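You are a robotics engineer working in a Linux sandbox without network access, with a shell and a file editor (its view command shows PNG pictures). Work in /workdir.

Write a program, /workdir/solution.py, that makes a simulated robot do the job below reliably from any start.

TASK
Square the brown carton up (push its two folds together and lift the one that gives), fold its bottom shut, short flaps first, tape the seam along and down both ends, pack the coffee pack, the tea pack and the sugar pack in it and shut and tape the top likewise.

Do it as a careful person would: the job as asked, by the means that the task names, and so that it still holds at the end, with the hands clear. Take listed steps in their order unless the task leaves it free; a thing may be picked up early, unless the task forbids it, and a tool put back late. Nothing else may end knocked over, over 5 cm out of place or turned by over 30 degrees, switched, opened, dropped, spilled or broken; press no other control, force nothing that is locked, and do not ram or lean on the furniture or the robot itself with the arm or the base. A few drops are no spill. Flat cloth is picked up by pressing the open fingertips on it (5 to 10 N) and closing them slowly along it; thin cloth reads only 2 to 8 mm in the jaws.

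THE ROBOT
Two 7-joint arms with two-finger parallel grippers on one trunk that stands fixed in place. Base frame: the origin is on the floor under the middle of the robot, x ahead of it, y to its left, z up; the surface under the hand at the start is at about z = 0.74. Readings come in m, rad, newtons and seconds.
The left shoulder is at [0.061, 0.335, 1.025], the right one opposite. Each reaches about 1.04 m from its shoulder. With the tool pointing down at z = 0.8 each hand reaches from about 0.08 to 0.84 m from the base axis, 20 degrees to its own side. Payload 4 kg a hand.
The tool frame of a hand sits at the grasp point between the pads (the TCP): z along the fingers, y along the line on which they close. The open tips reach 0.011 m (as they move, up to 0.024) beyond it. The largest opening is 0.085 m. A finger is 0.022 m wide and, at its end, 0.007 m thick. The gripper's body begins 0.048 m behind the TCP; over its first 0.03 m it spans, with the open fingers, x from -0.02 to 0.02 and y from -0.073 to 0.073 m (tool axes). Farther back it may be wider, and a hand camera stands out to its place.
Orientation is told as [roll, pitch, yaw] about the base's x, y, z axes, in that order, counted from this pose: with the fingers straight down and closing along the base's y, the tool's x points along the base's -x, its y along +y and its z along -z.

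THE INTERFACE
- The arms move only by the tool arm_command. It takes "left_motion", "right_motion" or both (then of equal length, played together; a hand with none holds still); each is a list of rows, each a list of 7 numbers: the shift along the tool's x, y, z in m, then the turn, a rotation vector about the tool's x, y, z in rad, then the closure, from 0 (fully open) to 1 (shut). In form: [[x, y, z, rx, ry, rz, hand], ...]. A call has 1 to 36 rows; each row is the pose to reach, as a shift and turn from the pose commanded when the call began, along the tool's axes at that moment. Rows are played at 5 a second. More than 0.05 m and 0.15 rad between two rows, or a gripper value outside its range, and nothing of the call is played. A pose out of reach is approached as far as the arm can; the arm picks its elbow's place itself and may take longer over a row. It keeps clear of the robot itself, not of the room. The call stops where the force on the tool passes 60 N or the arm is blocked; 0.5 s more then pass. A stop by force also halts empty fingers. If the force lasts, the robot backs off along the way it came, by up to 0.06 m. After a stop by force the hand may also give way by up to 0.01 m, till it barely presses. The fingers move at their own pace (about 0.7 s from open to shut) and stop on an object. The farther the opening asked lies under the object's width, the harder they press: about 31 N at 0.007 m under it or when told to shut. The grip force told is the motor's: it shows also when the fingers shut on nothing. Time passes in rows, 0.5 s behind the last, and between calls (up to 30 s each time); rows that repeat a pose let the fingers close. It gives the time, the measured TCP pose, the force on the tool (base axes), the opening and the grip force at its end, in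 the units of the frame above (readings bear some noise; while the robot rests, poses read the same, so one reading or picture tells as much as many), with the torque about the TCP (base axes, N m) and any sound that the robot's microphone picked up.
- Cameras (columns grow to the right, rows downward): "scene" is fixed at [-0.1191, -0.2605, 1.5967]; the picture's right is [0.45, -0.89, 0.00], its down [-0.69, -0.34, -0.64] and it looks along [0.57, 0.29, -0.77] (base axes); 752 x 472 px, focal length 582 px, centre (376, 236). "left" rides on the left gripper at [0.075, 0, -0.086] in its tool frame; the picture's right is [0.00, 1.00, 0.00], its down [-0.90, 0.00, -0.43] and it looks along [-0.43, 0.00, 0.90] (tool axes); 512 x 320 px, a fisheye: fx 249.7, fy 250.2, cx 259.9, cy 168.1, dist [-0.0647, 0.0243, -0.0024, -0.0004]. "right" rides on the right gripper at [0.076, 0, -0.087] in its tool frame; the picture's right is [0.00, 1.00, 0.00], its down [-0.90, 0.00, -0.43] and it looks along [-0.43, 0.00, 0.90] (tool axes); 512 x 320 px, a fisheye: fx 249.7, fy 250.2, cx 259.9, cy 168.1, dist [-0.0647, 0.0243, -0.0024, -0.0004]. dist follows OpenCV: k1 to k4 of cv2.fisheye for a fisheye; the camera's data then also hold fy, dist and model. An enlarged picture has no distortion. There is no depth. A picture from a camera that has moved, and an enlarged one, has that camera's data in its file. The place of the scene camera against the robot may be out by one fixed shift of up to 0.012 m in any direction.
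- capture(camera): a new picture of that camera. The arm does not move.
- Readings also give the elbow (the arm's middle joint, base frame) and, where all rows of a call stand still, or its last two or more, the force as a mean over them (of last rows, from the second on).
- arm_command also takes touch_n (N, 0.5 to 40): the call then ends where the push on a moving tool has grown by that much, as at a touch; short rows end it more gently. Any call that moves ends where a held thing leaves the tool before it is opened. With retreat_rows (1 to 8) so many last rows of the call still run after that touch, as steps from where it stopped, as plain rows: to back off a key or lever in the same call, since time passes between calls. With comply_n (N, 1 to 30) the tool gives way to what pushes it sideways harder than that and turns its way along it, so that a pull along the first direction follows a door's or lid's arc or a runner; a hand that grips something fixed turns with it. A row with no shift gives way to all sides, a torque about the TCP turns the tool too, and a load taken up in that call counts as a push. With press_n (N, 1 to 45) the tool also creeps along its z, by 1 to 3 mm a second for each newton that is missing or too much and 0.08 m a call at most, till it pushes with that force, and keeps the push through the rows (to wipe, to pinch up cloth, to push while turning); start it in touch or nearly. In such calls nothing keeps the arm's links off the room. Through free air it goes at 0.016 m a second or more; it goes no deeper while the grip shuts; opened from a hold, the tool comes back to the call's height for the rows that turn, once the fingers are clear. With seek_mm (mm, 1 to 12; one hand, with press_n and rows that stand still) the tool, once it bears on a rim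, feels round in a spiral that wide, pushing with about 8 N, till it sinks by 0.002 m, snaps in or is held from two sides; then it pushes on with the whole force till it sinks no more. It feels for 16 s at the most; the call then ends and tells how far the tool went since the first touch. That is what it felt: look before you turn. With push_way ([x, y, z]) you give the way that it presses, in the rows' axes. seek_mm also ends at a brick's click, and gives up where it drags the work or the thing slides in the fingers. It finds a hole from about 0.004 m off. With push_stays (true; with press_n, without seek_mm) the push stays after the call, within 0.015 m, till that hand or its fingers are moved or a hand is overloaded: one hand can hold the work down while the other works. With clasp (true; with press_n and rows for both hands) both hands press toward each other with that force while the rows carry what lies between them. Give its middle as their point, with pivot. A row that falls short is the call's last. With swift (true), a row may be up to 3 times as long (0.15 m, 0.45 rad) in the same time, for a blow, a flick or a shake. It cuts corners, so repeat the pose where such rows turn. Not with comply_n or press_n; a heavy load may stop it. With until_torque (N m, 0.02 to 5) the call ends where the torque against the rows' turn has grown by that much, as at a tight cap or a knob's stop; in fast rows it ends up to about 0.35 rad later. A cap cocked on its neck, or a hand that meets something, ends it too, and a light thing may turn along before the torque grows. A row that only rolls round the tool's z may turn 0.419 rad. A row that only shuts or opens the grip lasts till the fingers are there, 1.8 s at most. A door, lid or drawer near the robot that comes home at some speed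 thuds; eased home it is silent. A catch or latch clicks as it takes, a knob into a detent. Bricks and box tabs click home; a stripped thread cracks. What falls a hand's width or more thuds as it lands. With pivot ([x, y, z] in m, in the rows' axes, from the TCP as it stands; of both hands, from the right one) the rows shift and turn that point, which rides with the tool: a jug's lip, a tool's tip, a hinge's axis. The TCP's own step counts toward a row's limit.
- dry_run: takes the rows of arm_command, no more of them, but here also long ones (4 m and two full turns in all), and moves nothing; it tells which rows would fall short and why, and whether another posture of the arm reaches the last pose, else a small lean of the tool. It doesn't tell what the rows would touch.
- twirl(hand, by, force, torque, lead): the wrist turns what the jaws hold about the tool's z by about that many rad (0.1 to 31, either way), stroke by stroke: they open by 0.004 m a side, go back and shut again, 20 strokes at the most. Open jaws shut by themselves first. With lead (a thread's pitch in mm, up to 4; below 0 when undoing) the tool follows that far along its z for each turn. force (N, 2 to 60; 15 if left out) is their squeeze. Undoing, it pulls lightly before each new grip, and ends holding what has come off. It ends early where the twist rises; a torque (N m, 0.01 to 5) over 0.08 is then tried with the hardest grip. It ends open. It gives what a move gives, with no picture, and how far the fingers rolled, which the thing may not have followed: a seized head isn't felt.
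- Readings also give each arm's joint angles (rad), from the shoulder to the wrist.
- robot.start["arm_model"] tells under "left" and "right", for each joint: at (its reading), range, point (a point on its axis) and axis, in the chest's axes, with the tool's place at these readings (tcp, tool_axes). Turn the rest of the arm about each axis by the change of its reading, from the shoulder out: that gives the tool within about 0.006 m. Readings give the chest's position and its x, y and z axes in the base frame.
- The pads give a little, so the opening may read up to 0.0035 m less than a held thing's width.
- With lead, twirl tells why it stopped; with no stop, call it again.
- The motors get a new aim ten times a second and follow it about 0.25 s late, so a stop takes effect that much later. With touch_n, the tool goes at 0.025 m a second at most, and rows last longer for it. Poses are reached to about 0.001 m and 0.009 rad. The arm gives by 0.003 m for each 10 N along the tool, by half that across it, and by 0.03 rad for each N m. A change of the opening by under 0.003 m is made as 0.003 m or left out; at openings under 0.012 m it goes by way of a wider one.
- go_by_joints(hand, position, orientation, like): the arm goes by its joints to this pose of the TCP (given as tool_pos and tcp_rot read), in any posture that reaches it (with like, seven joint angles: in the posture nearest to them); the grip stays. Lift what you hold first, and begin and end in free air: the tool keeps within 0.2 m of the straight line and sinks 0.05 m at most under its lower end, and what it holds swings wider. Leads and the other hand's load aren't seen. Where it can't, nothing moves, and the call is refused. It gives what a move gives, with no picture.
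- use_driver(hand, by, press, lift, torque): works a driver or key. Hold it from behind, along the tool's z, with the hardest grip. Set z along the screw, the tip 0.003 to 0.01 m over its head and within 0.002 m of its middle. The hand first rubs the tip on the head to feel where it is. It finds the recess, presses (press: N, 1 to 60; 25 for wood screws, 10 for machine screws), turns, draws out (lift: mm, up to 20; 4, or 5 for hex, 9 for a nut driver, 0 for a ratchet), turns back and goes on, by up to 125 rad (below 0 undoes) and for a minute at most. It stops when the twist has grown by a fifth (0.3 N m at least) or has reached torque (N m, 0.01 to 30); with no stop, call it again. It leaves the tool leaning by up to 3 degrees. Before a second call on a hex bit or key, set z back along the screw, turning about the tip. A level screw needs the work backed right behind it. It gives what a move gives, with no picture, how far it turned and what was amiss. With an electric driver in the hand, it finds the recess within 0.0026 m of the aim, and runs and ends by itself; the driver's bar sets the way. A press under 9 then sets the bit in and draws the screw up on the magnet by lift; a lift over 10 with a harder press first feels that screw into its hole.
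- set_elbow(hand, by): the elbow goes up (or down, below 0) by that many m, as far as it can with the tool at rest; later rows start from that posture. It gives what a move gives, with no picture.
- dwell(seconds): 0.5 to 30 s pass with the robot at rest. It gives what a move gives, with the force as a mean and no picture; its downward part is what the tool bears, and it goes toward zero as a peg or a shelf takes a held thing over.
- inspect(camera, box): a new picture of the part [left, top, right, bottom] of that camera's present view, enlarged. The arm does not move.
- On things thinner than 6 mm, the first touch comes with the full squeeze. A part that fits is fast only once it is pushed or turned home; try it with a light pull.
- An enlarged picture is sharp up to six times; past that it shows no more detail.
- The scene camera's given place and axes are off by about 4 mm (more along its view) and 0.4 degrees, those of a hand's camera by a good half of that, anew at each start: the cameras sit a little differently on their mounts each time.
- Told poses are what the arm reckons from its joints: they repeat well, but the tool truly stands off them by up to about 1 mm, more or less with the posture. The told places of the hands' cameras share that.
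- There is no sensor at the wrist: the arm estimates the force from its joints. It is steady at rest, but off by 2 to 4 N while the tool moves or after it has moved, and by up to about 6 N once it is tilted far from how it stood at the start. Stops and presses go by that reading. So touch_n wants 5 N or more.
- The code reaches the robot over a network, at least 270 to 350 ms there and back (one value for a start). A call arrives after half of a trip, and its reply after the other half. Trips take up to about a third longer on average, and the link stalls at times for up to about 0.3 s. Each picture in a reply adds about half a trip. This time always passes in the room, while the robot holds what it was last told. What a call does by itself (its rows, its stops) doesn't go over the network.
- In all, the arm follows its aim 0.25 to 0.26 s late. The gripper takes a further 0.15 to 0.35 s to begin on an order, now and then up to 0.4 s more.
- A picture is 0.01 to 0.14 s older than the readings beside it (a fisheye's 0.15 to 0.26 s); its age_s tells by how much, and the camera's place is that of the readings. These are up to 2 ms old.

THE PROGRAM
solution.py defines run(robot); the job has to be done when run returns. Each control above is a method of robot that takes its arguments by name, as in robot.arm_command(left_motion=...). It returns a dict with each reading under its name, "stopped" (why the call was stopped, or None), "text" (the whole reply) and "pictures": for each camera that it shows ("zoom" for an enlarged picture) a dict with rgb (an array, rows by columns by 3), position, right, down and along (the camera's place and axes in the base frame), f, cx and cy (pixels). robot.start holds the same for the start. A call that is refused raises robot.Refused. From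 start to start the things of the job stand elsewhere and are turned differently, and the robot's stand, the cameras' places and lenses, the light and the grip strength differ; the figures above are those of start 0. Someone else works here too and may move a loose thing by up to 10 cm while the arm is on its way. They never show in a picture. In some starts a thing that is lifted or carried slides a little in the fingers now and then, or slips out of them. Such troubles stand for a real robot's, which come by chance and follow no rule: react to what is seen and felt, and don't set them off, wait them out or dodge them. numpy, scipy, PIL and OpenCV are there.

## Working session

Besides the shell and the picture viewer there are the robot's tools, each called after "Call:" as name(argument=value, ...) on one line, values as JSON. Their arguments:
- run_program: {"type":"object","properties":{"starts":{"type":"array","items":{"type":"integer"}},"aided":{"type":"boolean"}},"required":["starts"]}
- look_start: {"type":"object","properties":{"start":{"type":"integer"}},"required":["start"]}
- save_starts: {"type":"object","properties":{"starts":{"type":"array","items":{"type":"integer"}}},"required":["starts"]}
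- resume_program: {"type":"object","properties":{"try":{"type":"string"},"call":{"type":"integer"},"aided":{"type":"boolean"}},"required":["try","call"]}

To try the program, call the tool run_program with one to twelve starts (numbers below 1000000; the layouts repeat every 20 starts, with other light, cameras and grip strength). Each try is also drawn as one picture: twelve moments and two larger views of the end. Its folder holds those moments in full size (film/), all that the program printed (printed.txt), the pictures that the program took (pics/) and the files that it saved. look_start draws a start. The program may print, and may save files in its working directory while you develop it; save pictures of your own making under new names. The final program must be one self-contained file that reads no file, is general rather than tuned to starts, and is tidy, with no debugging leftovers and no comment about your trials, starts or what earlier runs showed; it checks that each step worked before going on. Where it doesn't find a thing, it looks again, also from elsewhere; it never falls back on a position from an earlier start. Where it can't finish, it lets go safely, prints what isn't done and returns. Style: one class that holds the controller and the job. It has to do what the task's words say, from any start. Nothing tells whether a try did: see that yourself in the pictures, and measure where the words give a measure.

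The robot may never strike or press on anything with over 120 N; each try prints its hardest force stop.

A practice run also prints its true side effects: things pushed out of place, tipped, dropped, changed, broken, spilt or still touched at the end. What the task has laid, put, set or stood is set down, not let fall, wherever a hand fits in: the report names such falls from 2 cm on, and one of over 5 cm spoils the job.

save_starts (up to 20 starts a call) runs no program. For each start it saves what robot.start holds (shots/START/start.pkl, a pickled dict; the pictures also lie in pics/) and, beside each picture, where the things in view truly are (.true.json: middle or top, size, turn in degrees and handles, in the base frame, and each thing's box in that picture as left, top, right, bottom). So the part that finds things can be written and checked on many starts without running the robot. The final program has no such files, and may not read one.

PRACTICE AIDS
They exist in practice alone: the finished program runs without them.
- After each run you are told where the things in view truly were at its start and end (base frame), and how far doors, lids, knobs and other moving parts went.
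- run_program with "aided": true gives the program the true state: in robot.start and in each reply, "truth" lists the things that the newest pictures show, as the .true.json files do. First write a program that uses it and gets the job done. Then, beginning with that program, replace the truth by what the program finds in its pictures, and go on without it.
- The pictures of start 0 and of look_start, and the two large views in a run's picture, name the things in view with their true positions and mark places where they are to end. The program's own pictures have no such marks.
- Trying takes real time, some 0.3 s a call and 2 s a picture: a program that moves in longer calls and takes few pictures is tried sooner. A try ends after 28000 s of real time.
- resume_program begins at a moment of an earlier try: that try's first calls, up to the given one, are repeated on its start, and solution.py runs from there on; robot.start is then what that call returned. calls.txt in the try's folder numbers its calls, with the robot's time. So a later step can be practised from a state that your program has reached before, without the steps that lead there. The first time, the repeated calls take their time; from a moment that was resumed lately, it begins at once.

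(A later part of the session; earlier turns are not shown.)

```bash
cd /workdir && sed -n 420,800p src/main.py
```

```text
            self.p[hand], self.R[hand] = p, R
        self.follow({hand: route[:1] for hand, route in routes.items()})

    def follow(self, poses, speed=0.2, spin=0.6, **options):
        """Lead hands together through lists of poses, at so many m and rad a second; tell if a touch ended it."""
        rows = {hand: [] for hand in poses}
        last = {hand: (self.p[hand], self.R[hand], self.g[hand]) for hand in poses}
        for group in zip(*poses.values()):
            legs = {}
            for hand, pose in zip(poses, group):
                p, R, g = last[hand]
                last[hand] = (pose[0], pose[1], pose[2] if len(pose) > 2 else g)
                legs[hand] = (p, R, pose[0] - p, rotvec(pose[1] @ R.T))
            seconds = max(max(np.linalg.norm(shift) / speed, np.linalg.norm(w) / spin)
                          for _, _, shift, w in legs.values())
            count = max(1, int(np.ceil(5 * seconds - 1e-6)))
            for hand, (p, R, shift, w) in legs.items():
                rows[hand] += [(p + shift * s, Rotation.from_rotvec(w * s).as_matrix() @ R, last[hand][2])
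                               for s in np.arange(1, count + 1) / count]
        played, touched = self.play({hand: r[:36] for hand, r in rows.items()}, options)
        rest = {hand: r[played:] for hand, r in rows.items() if r[played:]}
        return self.follow(rest, speed, spin, **options) if rest and not touched else touched

    def play(self, rows, options):
        """Send one call's rows; tell how many were played and if a touch ended them."""
        def row(hand, p, R, opening):
            return np.r_[(p - self.p[hand]) @ self.R[hand], rotvec(self.R[hand].T @ R), closure(opening)].tolist()

        motions = {hand + "_motion": [row(hand, *pose) for pose in poses] for hand, poses in rows.items()}
        reply = self.call("arm_command", **motions, **options)
        stop = reply["stopped"] or ""
        self.heard += re.findall(r"rip|snap", " ".join(re.findall(r"heard: .*", reply["text"])))
        for hand, r in rows.items():
            self.p[hand], self.R[hand], self.g[hand] = r[-1]
            if stop or "push_way" in options or hand + " hand out of reach" in reply["text"]:
                self.resync(hand)
        for hand in HANDS:
            if stop and np.linalg.norm(self.p[hand] - self.measured(hand)[0]) > 0.0025:
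                self.resync(hand)       # a stop ends the press of both hands
            if self.opening(hand) < self.held[hand] - 0.006:
                self.held[hand] = 0.0
                raise Slipped(f"the {hand} hand lost what it held")
        if "left the tool" in stop:     # the jaws show no loss, so only a thing that they pressed on was let go
            return int(re.search(r"row (\d+)", stop).group(1)) - 1, False
        if stop and "touch_n" not in options:
            raise Failed(stop)
        return 36, bool(stop)

    def move(self, hand, *poses, **options):
        return self.follow({hand: poses}, **options)

    def feel(self, hand, pose, force, **options):
        """Move till the hand meets something, and tell if it does; a true touch comes again at the same place."""
        for again in range(6):
            before = self.p[hand]
            if not self.move(hand, pose, touch_n=force, **options):
                return False
            if again and np.linalg.norm(self.p[hand] - before) < 0.001:
                break
        return True

    def both(self, poses, **options):
        """Lead both hands through the poses that a function gives for each."""
        return self.follow({hand: poses(hand) for hand in HANDS}, **options)

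    def shift(self, hand, by, **options):
        return self.move(hand, (self.p[hand] + by, self.R[hand]), **options)

    def spread(self, apart, up, **options):
        """Move both hands away from each other, and up."""
        self.both(lambda h: [(self.p[h] + apart * SIDE[h] * Y + up * Z, self.R[h])], **options)

    def jaws(self, hand, opening):
        self.move(hand, (self.p[hand], self.R[hand], opening))

    def grip(self, hand, width):
        """Close on a thing of that width, which leaning jaws take askew; tell if it is there."""
        self.jaws(hand, width - 0.012)
        if -0.005 < self.opening(hand) - width < 0.003 + 0.035 * abs(self.R[hand][2, 1]):
            self.held[hand] = width
        return bool(self.held[hand])

    def release(self, hand, opening):
        self.held[hand] = 0.0
        self.jaws(hand, opening)

    def stand_aside(self, hand):
        self.approach({hand: [(vec(0.38, 0.33 * SIDE[hand], CLEAR + 0.02), axes(-Z, SIDE[hand] * Y), 0.085)]})

    # ---- seeing

    def look(self, hand):
        return self.balanced(dict(self.call("capture", camera=hand)["pictures"][hand], hand=hand))

    def balanced(self, view):
        """A view with its colours smoothed and freed of the camera's cast."""
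        rgb = cv2.GaussianBlur(view["rgb"].astype(np.float32), (0, 0), 0.6) + 2
        return dict(view, colour=(rgb / (255 * self.cast[view["hand"]])).astype(np.float32))

    def look_from(self, x, left, right, lean=0):
        """A view from each hand, both turned toward the middle."""
        height = CLEAR + 0.05 - 0.004 * lean
        self.approach({hand: [(vec(x, y, height), leaning(SIDE[hand] * Y, lean, SIDE[hand] * Y), 0.085)]
                       for hand, y in zip(HANDS, (left, right))})
        return [self.look(hand) for hand in HANDS]

    def look_at(self, place):
        """Two views of a place, from its left and its right."""
        return self.look_from(min(place[0], 0.53), max(place[1] + 0.2, -0.02), min(place[1] - 0.2, 0.02), 10)

    def sweep(self, x, wider=0.0):
        """Four views that cover the table."""
        return self.look_from(x, 0.32 + wider, -0.24 - wider) + self.look_from(x, 0.06, -0.52 - wider)

    def footprint(self, name, margin=0.0):
        """The cells of the map that a thing covers."""
        place = self.places[name]
        if name == "gun":
            parts = [((-0.191, -0.04), (0, -0.014)), ((0, -0.075), (0.122, 0))]
            cells = distance_from(place) < 0.055
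        else:
            half = vec(*PACKS[name][1][:2]) / 2 if name in PACKS else vec(0.121, 0.171)
            parts, cells = [(-half, half)], False
        for low, high in parts:
            cells = cells | patch(place, low, high)
        return distance_to(cells) <= margin

    def best_stance(self, name, views, area):
        """The best place, score and stance of a pack; one that fell may be on its side, its end or another pack."""
        colour, (length, width, height) = PACKS[name]
        stances = [(length, width, height, 0), (length, height, width, 0), (height, width, length, 0),
                   (length, width, height, 0.04)]
        area = area & ~self.footprint("gun", 0.03) & (self.reach(GRID) < 0.9)
        return max(((*best_place(views, colour, block(*stance), 0.05, area, fill=0.025), stance)
                    for stance in stances[:4 if name in self.fallen else 1]), key=lambda f: f[1])

    def find(self, name, views, within=True):
        """Note where the flat carton, the gun or a pack shows in these views and cells of the map; tell if it does."""
        area = self.bench & within
        if name == "gun":
            for self.upturned in (False, True):
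                place, score = best_place(views, "red", gun_outline(self.upturned), 0.07, area, np.pi)
                found = score > 0.7
                if found:
                    break
        elif name in PACKS:
            place, score, stance = self.best_stance(name, views, area)
            found = score > (0.55 if len(views) == 1 else 0.42)
            if found:
                self.stances[name] = stance
        else:
            place, score = best_place(views, "brown", block(0.241, 0.339, 0.006, step=0.02), 0.24, area)
            found = score > 0.5
        if found:
            self.places[name] = place
        return found

    def look_closely(self, hand, name):
        """Find a thing under a hand; against glare, look again from a little to either side."""
        if self.find(name, [self.look(hand)]):
            return True
        p, R, views = self.p[hand], self.R[hand], []
        for aside in (0.05, -0.05):
            self.move(hand, (p + 0.07 * Z, R), (p + 0.07 * Z + aside * R[:, 1], R))
            views.append(self.look(hand))
        self.move(hand, (p + 0.07 * Z, R), (p, R))
        return self.find(name, views)

    def search(self, name):
        """Look for a thing all over the table, from its middle, then farther out, then nearer."""
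        if not any(self.find(name, self.sweep(x, wider)) for x, wider in SWEEPS):
            raise Failed(f"the {name} is nowhere to be seen")

    def find_carton(self, rim, yaw):
        """The place of the standing carton, expected at the work spot with this yaw, and the views of it."""
        def refined(skew):
            better = fit(views, soft, walls_outline(rim, skew), place, 0.018, 0.1)[0]
            return rating(views, soft, walls_outline(rim, skew), better, 0.002), tuple(better)

        guess, walls = vec(*self.spot[:2], yaw), walls_outline(rim)
        for aside in (0, -0.07, 0.07):
            views = self.look_at(guess + aside * X)
            images = [tint(view, "brown") for view in views]
            soft = [cv2.GaussianBlur(image, (0, 0), 1.6) for image in images]
            place = fit(views, images, walls, guess, 0.024, 0.12)[0]
            if rating(views, images, walls, place) < 1.15:
                guesses = guess + np.mgrid[-1:2, -1:2, 0:2].reshape(3, -1).T * vec(0.08, 0.08, np.pi / 2)
                place = max([place, *(fit(views, images, walls, g, 0.045, np.pi / 4)[0] for g in guesses)],
                            key=lambda p: rating(views, images, walls, p))
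            if rating(views, images, walls, place) > 0.9:
                x, y, turned = max(map(refined, np.linspace(-0.05, 0.05, 5)))[1]
                return vec(x, y, yaw + wrap(turned - yaw)), views
        raise Failed("the carton does not stand as it should")

    def carton_shape(self, outlines, guess):
        """Look around the work spot; the key of the outline that suits the carton (0 if none does) and its place."""
        for aside in (0, -0.11, 0.11):
            views = self.look_at(self.spot + aside * X)
            images = [tint(view, "brown") for view in views]
            places = {key: fit(views, images, outlines[key], guess + aside * X, 0.07, 0.3)[0] for key in outlines}
            scores = {key: rating(views, images, outlines[key], places[key]) for key in outlines}
            best = max(scores, key=scores.get)
            if scores[best] > 0.75:
                return best, places[best]
        return 0, guess

    def learn_casts(self, views):
        """Take each camera's colour cast from the grey that it sees on the table; the views freed of it."""
        for hand in HANDS:
            pixels = np.vstack([sample(view, view["rgb"], GRID[40:130, 60:240]).reshape(-1, 3)
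                                for view in views if view["hand"] == hand])
            low, high = pixels.min(1), pixels.max(1)
            grey = pixels[(high < 248) & (low > 70) & (low > 0.8 * high)].astype(float)
            if len(grey):
                self.cast[hand] = np.median(grey / grey.mean(1, keepdims=True), 0)
        return [self.balanced(view) for view in views]

    def survey(self):
        """Map the table top and find the things on it."""
        for x, wider in SWEEPS:
            views = self.learn_casts(self.sweep(x, wider))
            edge, bare = bare_top(views)
            columns = GRID[0, bare[GRID[:, 0, 0] < edge + 0.45].sum(0) > 30, 1]
            if len(columns) >= 20:
                break
        else:
            raise Failed("the table top is not to be seen")
        self.bench = (GRID[..., 0] > edge) & (GRID[..., 1] >= columns.min()) & (GRID[..., 1] <= columns.max())
        for name in ("flat carton", "gun", *PACKS):
            if not self.find(name, views):
                self.search(name)
            bare |= self.footprint(name, 0.005 if name == "flat carton" else 0.025)
        self.room = (morph(bare, cv2.MORPH_CLOSE, 7) > 0) & self.bench
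        self.tall = ~self.room & (GRID[..., 0] > edge + 0.25) & (GRID[..., 1] < columns.max() - 0.03)

    # ---- making room

    def choose_spot(self):
        """Choose where the carton will stand: in reach of both arms, off the edge, the gun and what stands behind."""
        beside_gun = GRID[self.footprint("gun")][:, 1].max() + 0.3
        edge = GRID[self.bench][:, 0].min()
        x = max(0.45, edge + 0.125)
        for _ in range(2):
            y = max(beside_gun, 0.383 - np.sqrt(0.655 ** 2 - (x - 0.06) ** 2))
            behind = GRID[self.tall & (abs(GRID[..., 1] - y + 0.05) < 0.15)][:, 0].min(initial=1.0)
            farthest = np.sqrt(0.68 ** 2 - (0.335 - abs(y)) ** 2) - 0.085
            x = max(min(x, behind - 0.22, farthest), edge + 0.1, 0.39)
        self.spot = vec(x, y, TABLE)

    def flat_goal(self):
        """Where the flat carton has to lie so that it opens out on the work spot."""
        return vec(self.spot[0], self.spot[1] - 0.07, 0)

    def plan_slide(self):
        """Places through which the flat carton gets to the work spot without touching the gun or what stands behind."""
        start, goal = self.places["flat carton"], self.flat_goal()
        gap = distance_to(self.tall | self.footprint("gun"))
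        rim, edge = block(0.242, 0.342, 0, step=0.02)[:, 0], GRID[self.bench][:, 0].min()
        paths = []
        for dx, dy, share in np.mgrid[-3:4, -3:4, 0:3].reshape(3, -1).T:
            via = vec(*(start + goal)[:2] / 2 + 0.025 * vec(dx, dy), start[2] * share / 2)
            paths.append(np.vstack([np.linspace(start, via, 7), np.linspace(via, goal, 7)[1:]]))

        def cost(path):
            near = np.maximum(0, 0.02 - lookup(gap, [on_table(place, rim) for place in path]))
            steps = np.diff(path, axis=0) * vec(1, 1, 0.15)
            return (300 * (near.max(1) ** 2).sum() + np.linalg.norm(steps, axis=1).sum()
                    + np.maximum(0, edge + 0.11 - path[:, 0]).sum())
        self.slide_path = min(paths, key=cost)

    def trouble(self, name):
        """For each cell of the map, how badly a pack would stand there: above zero where it must not."""
        ahead, beside = GRID[..., 0] - self.spot[0], GRID[..., 1] - self.spot[1]
        needed = ((abs(ahead) < 0.12) & (beside < 0.14)) | (beside < 0.04)
        for place in self.slide_path:
            needed |= patch(place, (-0.121, -0.171), (0.121, 0.171))
        lacks = [0.06 - distance_to(needed), self.reach(GRID) - 0.68, 0.2 - self.reach(GRID)]
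        lacks += [0.105 - distance_from(self.places[other]) for other in PACKS if other != name]
        return np.max(lacks, 0)

    def gap_to_others(self, name):
        """For each cell of the map, the distance to the other packs."""
        return distance_to(np.any([self.footprint(other) for other in PACKS if other != name], 0))

    def finger_room(self, name):
        """How far the other packs are from where the fingers come down beside this one."""
        return lookup(self.gap_to_others(name), on_table(self.places[name], [(0, -0.04, 0), (0, 0.04, 0)])).min()

    def parking(self, name):
        """The errand that takes a pack out of the way, where it is easy to take again and leaves room for the rest."""
        inside = cv2.erode(distance_to(~self.room), np.ones((9, 1), np.uint8))
        cost = (30 * np.maximum(0, self.trouble(name) + 0.01) + 10 * np.maximum(0, 0.035 - inside)
                + 10 * np.maximum(0, 0.09 - distance_to(self.tall)))
        free = (cost < 0.05).astype(np.float32)
        left_over = free.sum() - cv2.boxFilter(free, -1, (41, 41), normalize=False)
        cost += 4 / (30 + left_over) + 0.3 * np.maximum(0, 0.1 - inside) + 0.1 * distance_from(self.places[name])
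        offsets = (-0.012, 0.012) if self.in_carton(name) else (0,)
        target = vec(*GRID.reshape(-1, 3)[cost.argmin(), :2], 0)
        return target, 0.0, [(end, offset) for end in (0, np.pi) for offset in offsets]

    def make_room(self):
        """Choose the work spot and move the packs that are in the way."""
        self.gun_home = self.places["gun"]
        self.choose_spot()
        self.plan_slide()
        self.stand_aside("right")
        for tries in range(12):
            astray = [name for name in PACKS
                      if name in self.fallen or lookup(self.trouble(name), self.places[name]) > 0.003 * tries]
            if not astray:
                return
            name = max(astray, key=self.finger_room)
            self.carry(name, self.parking)
            self.find(name, [self.look("left")])
        raise Failed("the packs could not be moved out of the way")

    # ---- the packs

    def carton_cells(self):
        """The cells of the map that the open carton covers, once it stands ready for the packs."""
        if "carton" not in self.places:
            return np.zeros_like(self.bench)
        return patch(self.places["carton"], (-LONG, -SHORT), (LONG, SHORT))

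    def in_carton(self, name):
        return bool(lookup(self.carton_cells(), self.places[name]))

    def flat(self, name):
        """Whether a pack lies on one of its broad faces."""
        return self.stances[name][:3] == PACKS[name][1]

    def headroom(self):
        """For each cell of the map, the distance to the carton's walls or to what stands behind."""
        return np.minimum(distance_to(self.tall), abs(distance_to(self.carton_cells())))

    def pack_route(self, name, target, landing, choices):
        """Poses of the left hand: over a pack, gripping it, on the way, and setting it down at the height `landing`.

        Each choice tells how far the camera's side ends turned from the target, and how far toward that side the grip
        is. A pack that stands on its side or end is set down so tilted that it comes to lie flat. Into the carton it
        goes nearer to the middle, and out to the end wall only below the rim.
        """
        place, (length, width, height, floor) = self.places[name], self.stances[name]
        lean, room = self.lean_to_reach("left", on_table(place)), self.headroom()
        air = 0.2 if lookup(distance_to(self.carton_cells()), np.linspace(place, target)).min() < 0.08 else 0.07
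        up, tilt = max(height - 0.005, 0.035), 0 if self.flat(name) else rad(43)
        landing += up * np.cos(tilt) + min(length, width) / 2 * np.sin(tilt)
        inward = 0.25 * vec(*(self.places["carton"] - target)[:2], 0) if lookup(self.carton_cells(), target) else 0
        routes = []
        for facing in (place[2], place[2] + np.pi):
            first = lean @ axes(-Z, heading(facing))
            pitch = turn(Y, np.arcsin(first[2, 0]))
            for end, offset in choices:
                a = on_table(place, (floor + 2 * BOARD * self.in_carton(name) + up) * Z) + offset * heading(facing)
                b = on_table(target, landing * Z) + offset * heading(target[2] + end)
                gaps = lookup(room, a + np.outer((0, 0.04, 0.08), heading(facing)))
                cramped = np.maximum(0, vec(0.065, 0.04, 0.04) - gaps).sum()
                for swing in (target[2] + end - facing) % (2 * np.pi) - vec(0, 2 * np.pi):
                    way = [(p, self.lean_to_reach("left", p) @ axes(-Z, heading(facing + swing * k / 4)))
                           for k, p in enumerate(np.linspace(a + air * Z, vec(*(b + inward)[:2], a[2] + air), 5))]
                    last = axes(-Z, heading(facing + swing)) @ turn(X if length > width else Y, tilt) @ pitch
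                    route = [(a - 0.13 * first[:, 2], first), (a, first), *way[:4], (way[4][0], last),
                             (b + inward + 0.065 * Z, last), (b + 0.046 * Z, last), (b, last)]
                    if abs(swing) < 1.5 * np.pi:
                        routes.append((self.posture("left", route)[1] + 50 * cramped + 0.05 * abs(swing), route))
        return min(routes, key=lambda r: r[0])[1]

    def strayed(self, name):
        """Look at a pack from close above; how far it is from where it was expected, or None if that is much."""
        expected, stance = self.places[name], self.stances[name]
        if not self.look_closely("left", name):
            return self.search(name)
        off = vec(*(self.places[name] - expected)[:2], wrap(self.places[name][2] - expected[2]))
        return off if (abs(off) < (0.012, 0.012, 0.15)).all() and self.stances[name] == stance else None

    def take(self, name, route):
        """Grip a pack at the beginning of a route; tell if it is held."""
        width = self.stances[name][1]
        opening = width + (0.012 if self.in_carton(name) else 0.02)
        self.approach({"left": [route[0] + (opening,), *route[1:]]})
        off = self.strayed(name)
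```

```bash
cd /workdir && sed -n 800,1180p src/main.py
```

```text
        off = self.strayed(name)
        if off is None:
            return False
        route[:3] = [(p + vec(*off[:2], 0), turn(Z, off[2]) @ R) for p, R in route[:3]]
        if not self.move("left", *route[:2], touch_n=12) and self.grip("left", width):
            return True
        self.release("left", opening)
        self.move("left", route[0], speed=0.1)
        if self.strayed(name) is not None:
            self.nudge(name)
        return False

    def nudge(self, name):
        """Press on a pack that the jaws cannot get at, and slide it toward the carton's middle or toward more room."""
        def pressing(share, up):
            """The fingertips swing about the knuckles, which stay over the goal."""
            R = self.lean_to_reach("left", top) @ axes((share - 1) * by - 0.09 * Z, camera)
            return tip_at(top + share * by + up * Z, R, 0.0)

        top = on_table(self.places[name], sum(self.stances[name][2:]) * Z)
        if self.in_carton(name):
            frame = turn(Z, self.places["carton"][2])
            inward = (on_table(self.places["carton"]) - top) @ frame
            by, camera = frame @ (inward * vec(0.25, 1, 0)), frame[:, 0] * np.copysign(1, inward[0])
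        else:
            room = np.min([self.headroom(), 0.03 + self.gap_to_others(name), 0.78 - self.reach(GRID)], 0)
            camera = max(map(heading, np.arange(16) * np.pi / 8),
                         key=lambda way: lookup(room, top + np.outer((0.02, 0.04), way)).sum())
            by = 0.03 * camera
        self.approach({"left": [pressing(0.5, 0.15), pressing(0.5, 0), pressing(1.5, 0)]})
        if self.feel("left", pressing(0.5, -0.02), 6):
            up = self.p["left"][2] - pressing(0.5, 0)[0][2] - 0.003
            self.move("left", *(pressing(share, up) for share in np.linspace(0.5, 1.55, 5)), speed=0.02)
        self.shift("left", 0.15 * Z, speed=0.1)
        self.fallen.add(name)

    def put(self, name, route):
        """Carry the held pack along a route and let go as it touches down; tell if that is at the route's end.

        If something in the carton is in the way, the pack is taken back to where it came from.
        """
        p, R = route[-1]
        self.move("left", *route[2:-3], speed=0.15)
        self.move("left", *route[-3:-1], speed=0.1)
        self.feel("left", (p - 0.025 * Z, R), 6)
        arrived = abs(self.p["left"][2] - p[2]) < 0.022
        if not arrived and lookup(self.carton_cells(), p):
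            p, R = route[1]
            self.move("left", *route[-2:1:-1], speed=0.12)
            self.feel("left", (p - 0.025 * Z, R), 6)
        self.release("left", self.stances[name][1] + 0.01)
        if not self.flat(name):
            self.shift("left", -0.06 * R[:, 2], speed=0.05)
        self.move("left", (vec(*self.p["left"][:2], route[2][0][2]), R), speed=0.1)
        self.fallen = self.fallen - {name} if arrived and self.flat(name) else self.fallen | {name}
        self.places[name] = vec(p[0], p[1], wrap(np.arctan2(R[1, 0], R[0, 0])))
        self.stances[name] = (*PACKS[name][1], 0)
        return arrived

    def look_for_fallen(self, name):
        """Find a pack that got away, in the carton or on the table."""
        self.fallen.add(name)
        self.shift("left", max(0, TABLE + 0.24 - self.p["left"][2]) * Z, speed=0.1)
        if "carton" in self.places:
            self.approach({"left": [(on_table(self.places["carton"], vec(-0.04, 0, 0.25)), axes(-Z, Y), 0.085)]})
            if self.find(name, [self.look("left")], self.carton_cells()):
                return
        self.search(name)

    def carry(self, name, errand):
        """Take a pack on an errand and tell if it arrives; if it lies awkwardly, lay it flat on a free spot first."""
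        for _ in range(16):
            handy = self.flat(name) and self.reach(on_table(self.places[name])) < 0.69 and not self.in_carton(name)
            doing = errand if handy else self.parking
            route = self.pack_route(name, *doing(name))
            try:
                if self.take(name, route):
                    arrived = self.put(name, route)
                    if doing == errand:
                        return arrived
            except Slipped:
                print(f"The {name} slipped out of the hand; looking for it.")
                self.look_for_fallen(name)
        raise Failed(f"the {name} could not be carried")

    def berth(self, name):
        """The errand that lays a pack in the open carton: two end to end on its floor, the third across their joint."""
        along, floor, camera, offset = {"coffee": (0.052, 0, np.pi, 0.013), "tea": (-0.052, 0, 0, 0.013),
                                        "sugar": (-0.004, 0.04, 0, -0.012)}[name]
        carton = self.places["carton"]
        return vec(*on_table(carton, along * X)[:2], carton[2]), 2 * BOARD + floor, [(camera, offset)]

    def stow(self, name):
        """Carry a pack into the carton and see that it shows there; tell if its berth was free."""
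        for _ in range(3):
            self.places["carton"] = self.settle(TOP_RIM, np.pi / 2)
            self.stand_aside("right")
            if not self.carry(name, self.berth):
                return False
            view = self.look("left")
            self.places["carton"] = self.find_carton(TOP_RIM, np.pi / 2)[0]
            (colour, size), (target, floor, _) = PACKS[name], self.berth(name)
            if fit([view], [tint(view, colour, 0.025)], block(*size, floor), target, 0.018, 0.2)[1] > 0.3:
                return True
            self.look_for_fallen(name)
        raise Failed(f"the {name} is not to be seen in the carton")

    def fill(self):
        """Stow the packs one by one; if one finds its berth taken, empty the carton and begin again."""
        for _ in range(3):
            if all(self.stow(name) for name in PACKS):
                return
            self.places["carton"] = self.settle(TOP_RIM, np.pi / 2)
            self.stand_aside("right")
            for name in filter(self.in_carton, reversed(PACKS)):
                self.look_for_fallen(name)
                self.carry(name, self.parking)
        raise Failed("the packs do not go into the carton")

    # ---- the carton

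    def slide_flat(self):
        """Press the flat carton with both hands and slide it along the planned path."""
        def pressing(hand, height, path):
            points = [on_table(place, vec(0, 0.11 * SIDE[hand], height)) for place in path]
            farthest = max(points, key=lambda p: np.linalg.norm(self.from_shoulder(hand, p)))
            R = self.lean_to_reach(hand, farthest) @ axes(-Z, SIDE[hand] * Y)
            return [tip_at(point, R, 0.0) for point in points]
        path = self.slide_path
        self.approach({h: pressing(h, 0.08, path[:1]) + pressing(h, 0, path) for h in HANDS})
        self.both(lambda h: pressing(h, 0.025, path)[:1])
        height = {}
        for hand in HANDS:
            if not self.feel(hand, pressing(hand, -0.003, path)[0], 7, speed=0.01):
                return
            height[hand] = self.p[hand][2] - pressing(hand, 0, path)[0][0][2] - 0.0025
        self.both(lambda h: pressing(h, height[h], path), speed=0.05)
        self.spread(0, 0.04)

    def line_up(self):
        """Bring the flat carton to the work spot, its folds to the left and right; the place of its front wall."""
        for _ in range(5):
            if not self.find("flat carton", self.look_at(self.places["flat carton"])):
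                self.search("flat carton")
            place = self.places["flat carton"]
            if (abs(place - self.flat_goal()) < (0.012, 0.012, 0.035)).all():
                return vec(*on_table(place, 0.07 * Y)[:2], place[2])
            self.plan_slide()
            self.slide_flat()
        raise Failed("the flat carton could not be slid to a free spot")

    def open_out(self, place, opened, higher):
        """Push the folds together and lift the right one, then bend the carton past square so that it stays."""
        left = heading(place[2] + np.pi / 2)
        level = dict.fromkeys(HANDS, 0.0)

        def slant(degrees):
            return Z * np.sin(rad(degrees)) - left * np.cos(rad(degrees))

        def right_fold(angle):
            return on_table(place, vec(0, -0.1, BOARD)) + 0.14 * slant(angle)

        def tips(hand, angle, inward=0.0, up=0.0):
            """The edges of the fingertips against a fold."""
            if hand == "left":
                lean = np.interp(angle, [40, 105], [7, 32])
                height = 0.0006 + 0.022 * np.sin(rad(lean))
                off = BOARD * np.sin(rad(min(angle, 90))) + (height - BOARD) * np.tan(rad(max(angle - 90, 0)))
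                point = on_table(place, vec(0, 0.1 + off, height))
            else:
                lean = np.interp(angle, [50, 90], [20, 0])
                under = np.interp(angle, [6, 12, 30, 60, 100], [0, 0.001, 0.002, 0.003, 0.005])
                point = right_fold(angle) + (0.0005 - under) * Z
            out = SIDE[hand] * left
            return tip_at(point - inward * out + (up + level[hand]) * Z, leaning(out, lean, out), 0.05, -1)

        def astride(angle, back=-0.002, opening=0.04):
            """The right jaws astride the right fold, a fingertip on each of its walls."""
            lean = min(62, 90 - angle / 2)
            R = leaning(-left, lean, heading(place[2]))
            corner = right_fold(angle) + BOARD / np.sin(rad(angle / 2)) * slant(angle / 2)
            lower = corner - 0.04 * np.sin(rad(lean)) / np.sin(rad(angle)) * slant(angle)
            return tip_at(lower + 0.02 * slant(180 - lean) - back * R[:, 2], R, opening)

        # feel for the table beside the folds; a touch well above it is a false one, or one on the carton
        hands = HANDS if opened < 30 else ("left",)
        self.approach({h: [tips(h, 2, -0.016, 0.08), tips(h, 2), tips(h, 90)] for h in hands})
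        self.follow({h: [tips(h, 2, -0.016, 0.012)] for h in hands}, speed=0.1)
        for hand, above_table in zip(hands, (0.0006, 0.0014 + higher)):
            table = tips(hand, 2)[0][2]
            if not any(self.move(hand, tips(hand, 2, -0.016, -0.008), speed=0.01, touch_n=6)
                       and self.p[hand][2] < table + 0.0015 for _ in range(4)):
                return
            level[hand] = self.p[hand][2] + above_table - table
            self.move(hand, tips(hand, 2, -0.016, 0.001))

        # squeeze the folds and lift the right one; a carton that does not give is let go
        if opened < 30:
            squeezing = (2, -0.008), (2, 0.005), (6, 0.007), (6, 0.016)
            lifting = (12, 0.016), (20, 0.01), (30, 0.007), (40, 0.006)
            self.both(lambda h: [tips(h, *step) for step in squeezing], speed=0.02)
            self.both(lambda h: [tips(h, *step) for step in lifting], speed=0.03)
            self.call("dwell", seconds=0.5)
            if self.force("left")[1] - self.force("right")[1] > 32:
                return self.spread(0.025, 0, speed=0.03)
            self.both(lambda h: [tips(h, a, np.interp(a, [50, 90], [0.005, 0.002])) for a in range(50, 91, 10)],
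                      speed=0.04)
            self.call("dwell", seconds=3)
            self.both(lambda h: [*(tips(h, a) for a in (75, 60, 45)), tips(h, 45, -0.02 * (h == "right"))], speed=0.06)
            opened = 45

        # bend it past square, the left hand as a backstop for as long as there is room for it
        self.approach({"right": [astride(opened, 0.06, 0.075), astride(opened), astride(90), astride(135)]})
        self.follow({"left": [tips("left", opened)] * 2, "right": [astride(opened, 0.004, 0.075), astride(opened + 5)]},
                    speed=0.04)
        angles = np.linspace(opened + 5, 105, 7)
        self.follow({"left": [tips("left", a) for a in angles], "right": [astride(a) for a in angles]}, speed=0.04)
        self.move("left", tips("left", 105, -0.012, 0.002), speed=0.015)
        self.move("left", tips("left", 105, -0.05, 0.04), tips("left", 105, -0.14, 0.08))
        self.move("right", *(astride(a) for a in range(110, 136, 5)), speed=0.04)
        self.call("dwell", seconds=3)
        self.move("right", *(astride(a, 0) for a in range(130, 89, -10)), astride(90, 0.04), speed=0.04)

    def square_up(self):
        """Open the flat carton to a square tube and stand that on its top flaps."""
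        outlines = {degrees: tube_outline(degrees) for degrees in range(5, 101, 5)}
        outlines["standing"] = block(2 * SHORT, 2 * LONG, 0.243)
        shape = 0
        for higher in 2 * (0, 0.001, -0.0007, 0.002, 0):
            if shape < 20:
                shape, place = 0, self.line_up()
            if shape < 80:
                self.open_out(place, shape, higher)
            else:
                self.roll_over(place - 0.07 * np.cos(rad(shape)) * Y, 0.0735, 0.1225, 30, 120, 10)
            shape, place = self.carton_shape(outlines, place)
            if shape == "standing":
                self.slide_path = []
                return
        raise Failed("the carton could not be opened and stood up")

    def roll_over(self, place, start, end, roll_from, roll_to, last_tilt):
        """Clasp the end walls, turn the carton about the line between the hands and set it on the work spot.

        The hands hold it at the height `start` before the turn and `end` after it. They part if it gets away.
        """
        squeeze, air = -0.0075, 0.17
        here, there = vec(place[0], place[1], wrap(place[2], np.pi / 2)), vec(*self.spot[:2], 0)

        def pose(hand, where, height, roll, tilt, gap=squeeze):
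            out = SIDE[hand] * Y
            level = turn(Y, rad(roll)) @ axes(-out, Z)
            upper = np.sign(level[2, 0])
            edge = on_table(where, (LONG + gap) * out + height * Z + 0.011 * upper * level[:, 0])
            return tip_at(edge, turn(Z, where[2]) @ level @ turn(Y, -upper * rad(tilt)), 0.045, upper)

        def unturned(hand, up=0.0, gap=squeeze):
            return pose(hand, here, start + up, roll_from, 30, gap)

        def turned(hand, up=0.0, gap=squeeze):
            return pose(hand, there, end + up, roll_to, last_tilt, gap)

        def lifting(hand):
            return [unturned(hand, 0.04), pose(hand, here, air, roll_from, 15), pose(hand, there, air, roll_from, 0)]

        def turning(hand):
            return [pose(hand, there, air, roll, 0) for roll in np.linspace(roll_from, roll_to, 13)]

        def lowering(hand):
            return [pose(hand, there, air, roll_to, last_tilt / 2), turned(hand, 0.02)]

        self.approach({h: [unturned(h, 0.13, 0.06), unturned(h), *turning(h), turned(h)] for h in HANDS})
        self.both(lambda h: [unturned(h, 0, 0.025)])
        legs = (lifting, 0.1, 0.4), (turning, 0.2, 0.5), (lowering, 0.1, 0.4), (lambda h: [turned(h)], 0.04, 0.4)
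        if self.clasp(lambda h: [unturned(h)], Y, 8, speed=0.04) and all(
                self.clasp(leg, Y, 4, speed=speed, spin=spin, clasp=True, press_n=18) for leg, speed, spin in legs):
            self.both(lambda h: [turned(h, 0, 0.01)], speed=0.04)
            self.clasping = False
            self.both(lambda h: [turned(h, 0, 0.04), turned(h, 0.15, 0.05)])

    def clasp(self, poses, line, least, **options):
        """Lead both hands through poses; tell if each then presses on the carton along a line, else part them."""
        self.both(poses, **options)
        self.clasping = (self.force("left") - self.force("right")) @ line > 2 * least
        if not self.clasping:
            for hand in HANDS:
                self.resync(hand)
            self.spread(0.03, 0, speed=0.04)
        return self.clasping

    def swivel(self, place, rim, yaw):
        """Clasp the standing carton from left and right and slide it to the work spot, turned to this yaw."""
        skew = wrap(place[2], np.pi / 2)
        half = LONG if abs(np.sin(place[2])) > 0.7 else SHORT
        here, there = vec(place[0], place[1], skew), vec(*self.spot[:2], skew + yaw - place[2])

        def pose(hand, share, gap, up=0.0):
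            where = here + share * (there - here)
            out = SIDE[hand] * turn(Z, where[2]) @ Y
            return tip_at(on_table(where) + (half + gap) * out + (rim - 0.03 + up) * Z, leaning(out, 4, -out), 0.06, 1)

        def arc(hand):
            return [pose(hand, share, -0.003) for share in np.linspace(0, 1, 10)]

        self.approach({h: [pose(h, 0, 0.025, 0.13), *arc(h)] for h in HANDS})
        self.both(lambda h: [pose(h, 0, 0.025)])
        if not self.clasp(lambda h: arc(h)[:1], turn(Z, skew) @ Y, 3, speed=0.04):
            return
        self.both(arc, speed=0.08, spin=0.4)
        self.both(lambda h: [pose(h, 1, 0.012)], speed=0.04)
        self.clasping = False
        self.both(lambda h: [pose(h, 1, 0.012, 0.05), pose(h, 0.83, 0.04, 0.09), pose(h, 0.55, 0.06, 0.13),
                             pose(h, 0.28, 0.06, 0.13), pose(h, 0, 0.06, 0.13)])

    def settle(self, rim, yaw):
        """The place of the standing carton, once it is at the work spot with its seam at this yaw."""
        for _ in range(4):
            place, self.views = self.find_carton(rim, yaw)
            if (abs(place - vec(*self.spot[:2], yaw)) < (0.015, 0.015, 0.09)).all():
                return place
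            self.swivel(place, rim, yaw)
        raise Failed("the carton does not stay at the work spot")

    def quarter_turn(self, place, rim):
        """Turn the standing carton by a right angle; its place after that."""
        yaw = np.pi / 2 * round(place[2] / (np.pi / 2))
        self.swivel(place, rim, yaw + self.sense() * np.pi / 2)
        return self.settle(rim, np.pi / 2 - yaw)

    def sense(self):
        """Which way the carton is turned: the arm on whose side it stands takes the far wall."""
        return 1 if self.spot[1] < 0.01 else -1

    def fold_short(self, place, rim, over):
        """Fold both short flaps in, past shut, and hold them till their creases have set."""
        def pose(hand, angle):
            out, a = SIDE[hand] * heading(place[2]), rad(angle)
            along, face = Z * np.cos(a) - out * np.sin(a), out * np.cos(a) + Z * np.sin(a)
            point = on_table(place) + 0.1 * out + (rim - BOARD) * Z + np.interp(angle, [68, 88], [0.056, 0.042]) * along
            return tip_at(point + BOARD * face, leaning(out, 15, out), 0.0, np.interp(angle, [68, 88], [-1, 1]))

        self.approach({h: [moved(pose(h, -20), 0.06 * Z), pose(h, 90)] for h in HANDS})
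        self.both(lambda h: [pose(h, -20)])
        self.both(lambda h: [pose(h, a) for a in (*range(-10, over, 10), over)], speed=0.05)
        self.call("dwell", seconds=6)
        self.both(lambda h: [pose(h, a) for a in range(over - 10, int(0.6 * over) - 20, -10)], speed=0.05)
        self.spread(0.03, 0.08)

    def short_flaps_down(self, place, rim):
        """Tell by a look straight down whether neither short flap still stands."""
        self.approach({h: [(on_table(place, vec(0.127 * SIDE[h], 0, rim + 0.15)), axes(-Z, -SIDE[h] * Y), 0.085)]
                       for h in HANDS})
        for hand in HANDS:
            view = self.look(hand)
            flap = [[(SIDE[hand] * LONG, y, rim + z) for y in (-0.03, 0, 0.03)] for z in (0.045, 0.06)]
            if sample(view, tint(view, "brown"), on_table(place, flap)).mean() > 0.7:
                return False
        return True

    def fold_long(self, place, rim, packed):
        """Fold both long flaps shut and hold them till their creases have set."""
        left = heading(place[2] + np.pi / 2)

        def pose(hand, angle, up=0.0):
            out, a = SIDE[hand] * left, rad(angle)
            along, face = Z * np.cos(a) - out * np.sin(a), out * np.cos(a) + Z * np.sin(a)
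            point = on_table(place) + 0.07 * out + (rim + up) * Z + np.interp(angle, [58, 72], [0.052, 0.032]) * along
            return tip_at(point + BOARD * face, leaning(out, 25, out), 0.04, np.interp(angle, [58, 72], [-1, 1]))

        def fold(hand):
            return [*(pose(hand, a) for a in range(-10, 91, 10)), pose(hand, 90, -0.008)]

        def pin(up):
            return tip_at(on_table(place) + 0.026 * left + (rim + up) * Z, leaning(left, 5, left), 0.085)

        routes = {h: [pose(h, -20, 0.06), *fold(h)] for h in HANDS}
        if packed:      # over the packs the short flaps cannot be bent far, so one hand keeps them down at first
            self.approach(dict(routes, left=[pin(0.11), pin(0), *fold("left")]))
            self.move("left", pin(0.05), pin(0), speed=0.06)
            if self.move("left", pin(-0.03), speed=0.02, touch_n=15):
                self.shift("left", -0.003 * Z, speed=0.02)
```

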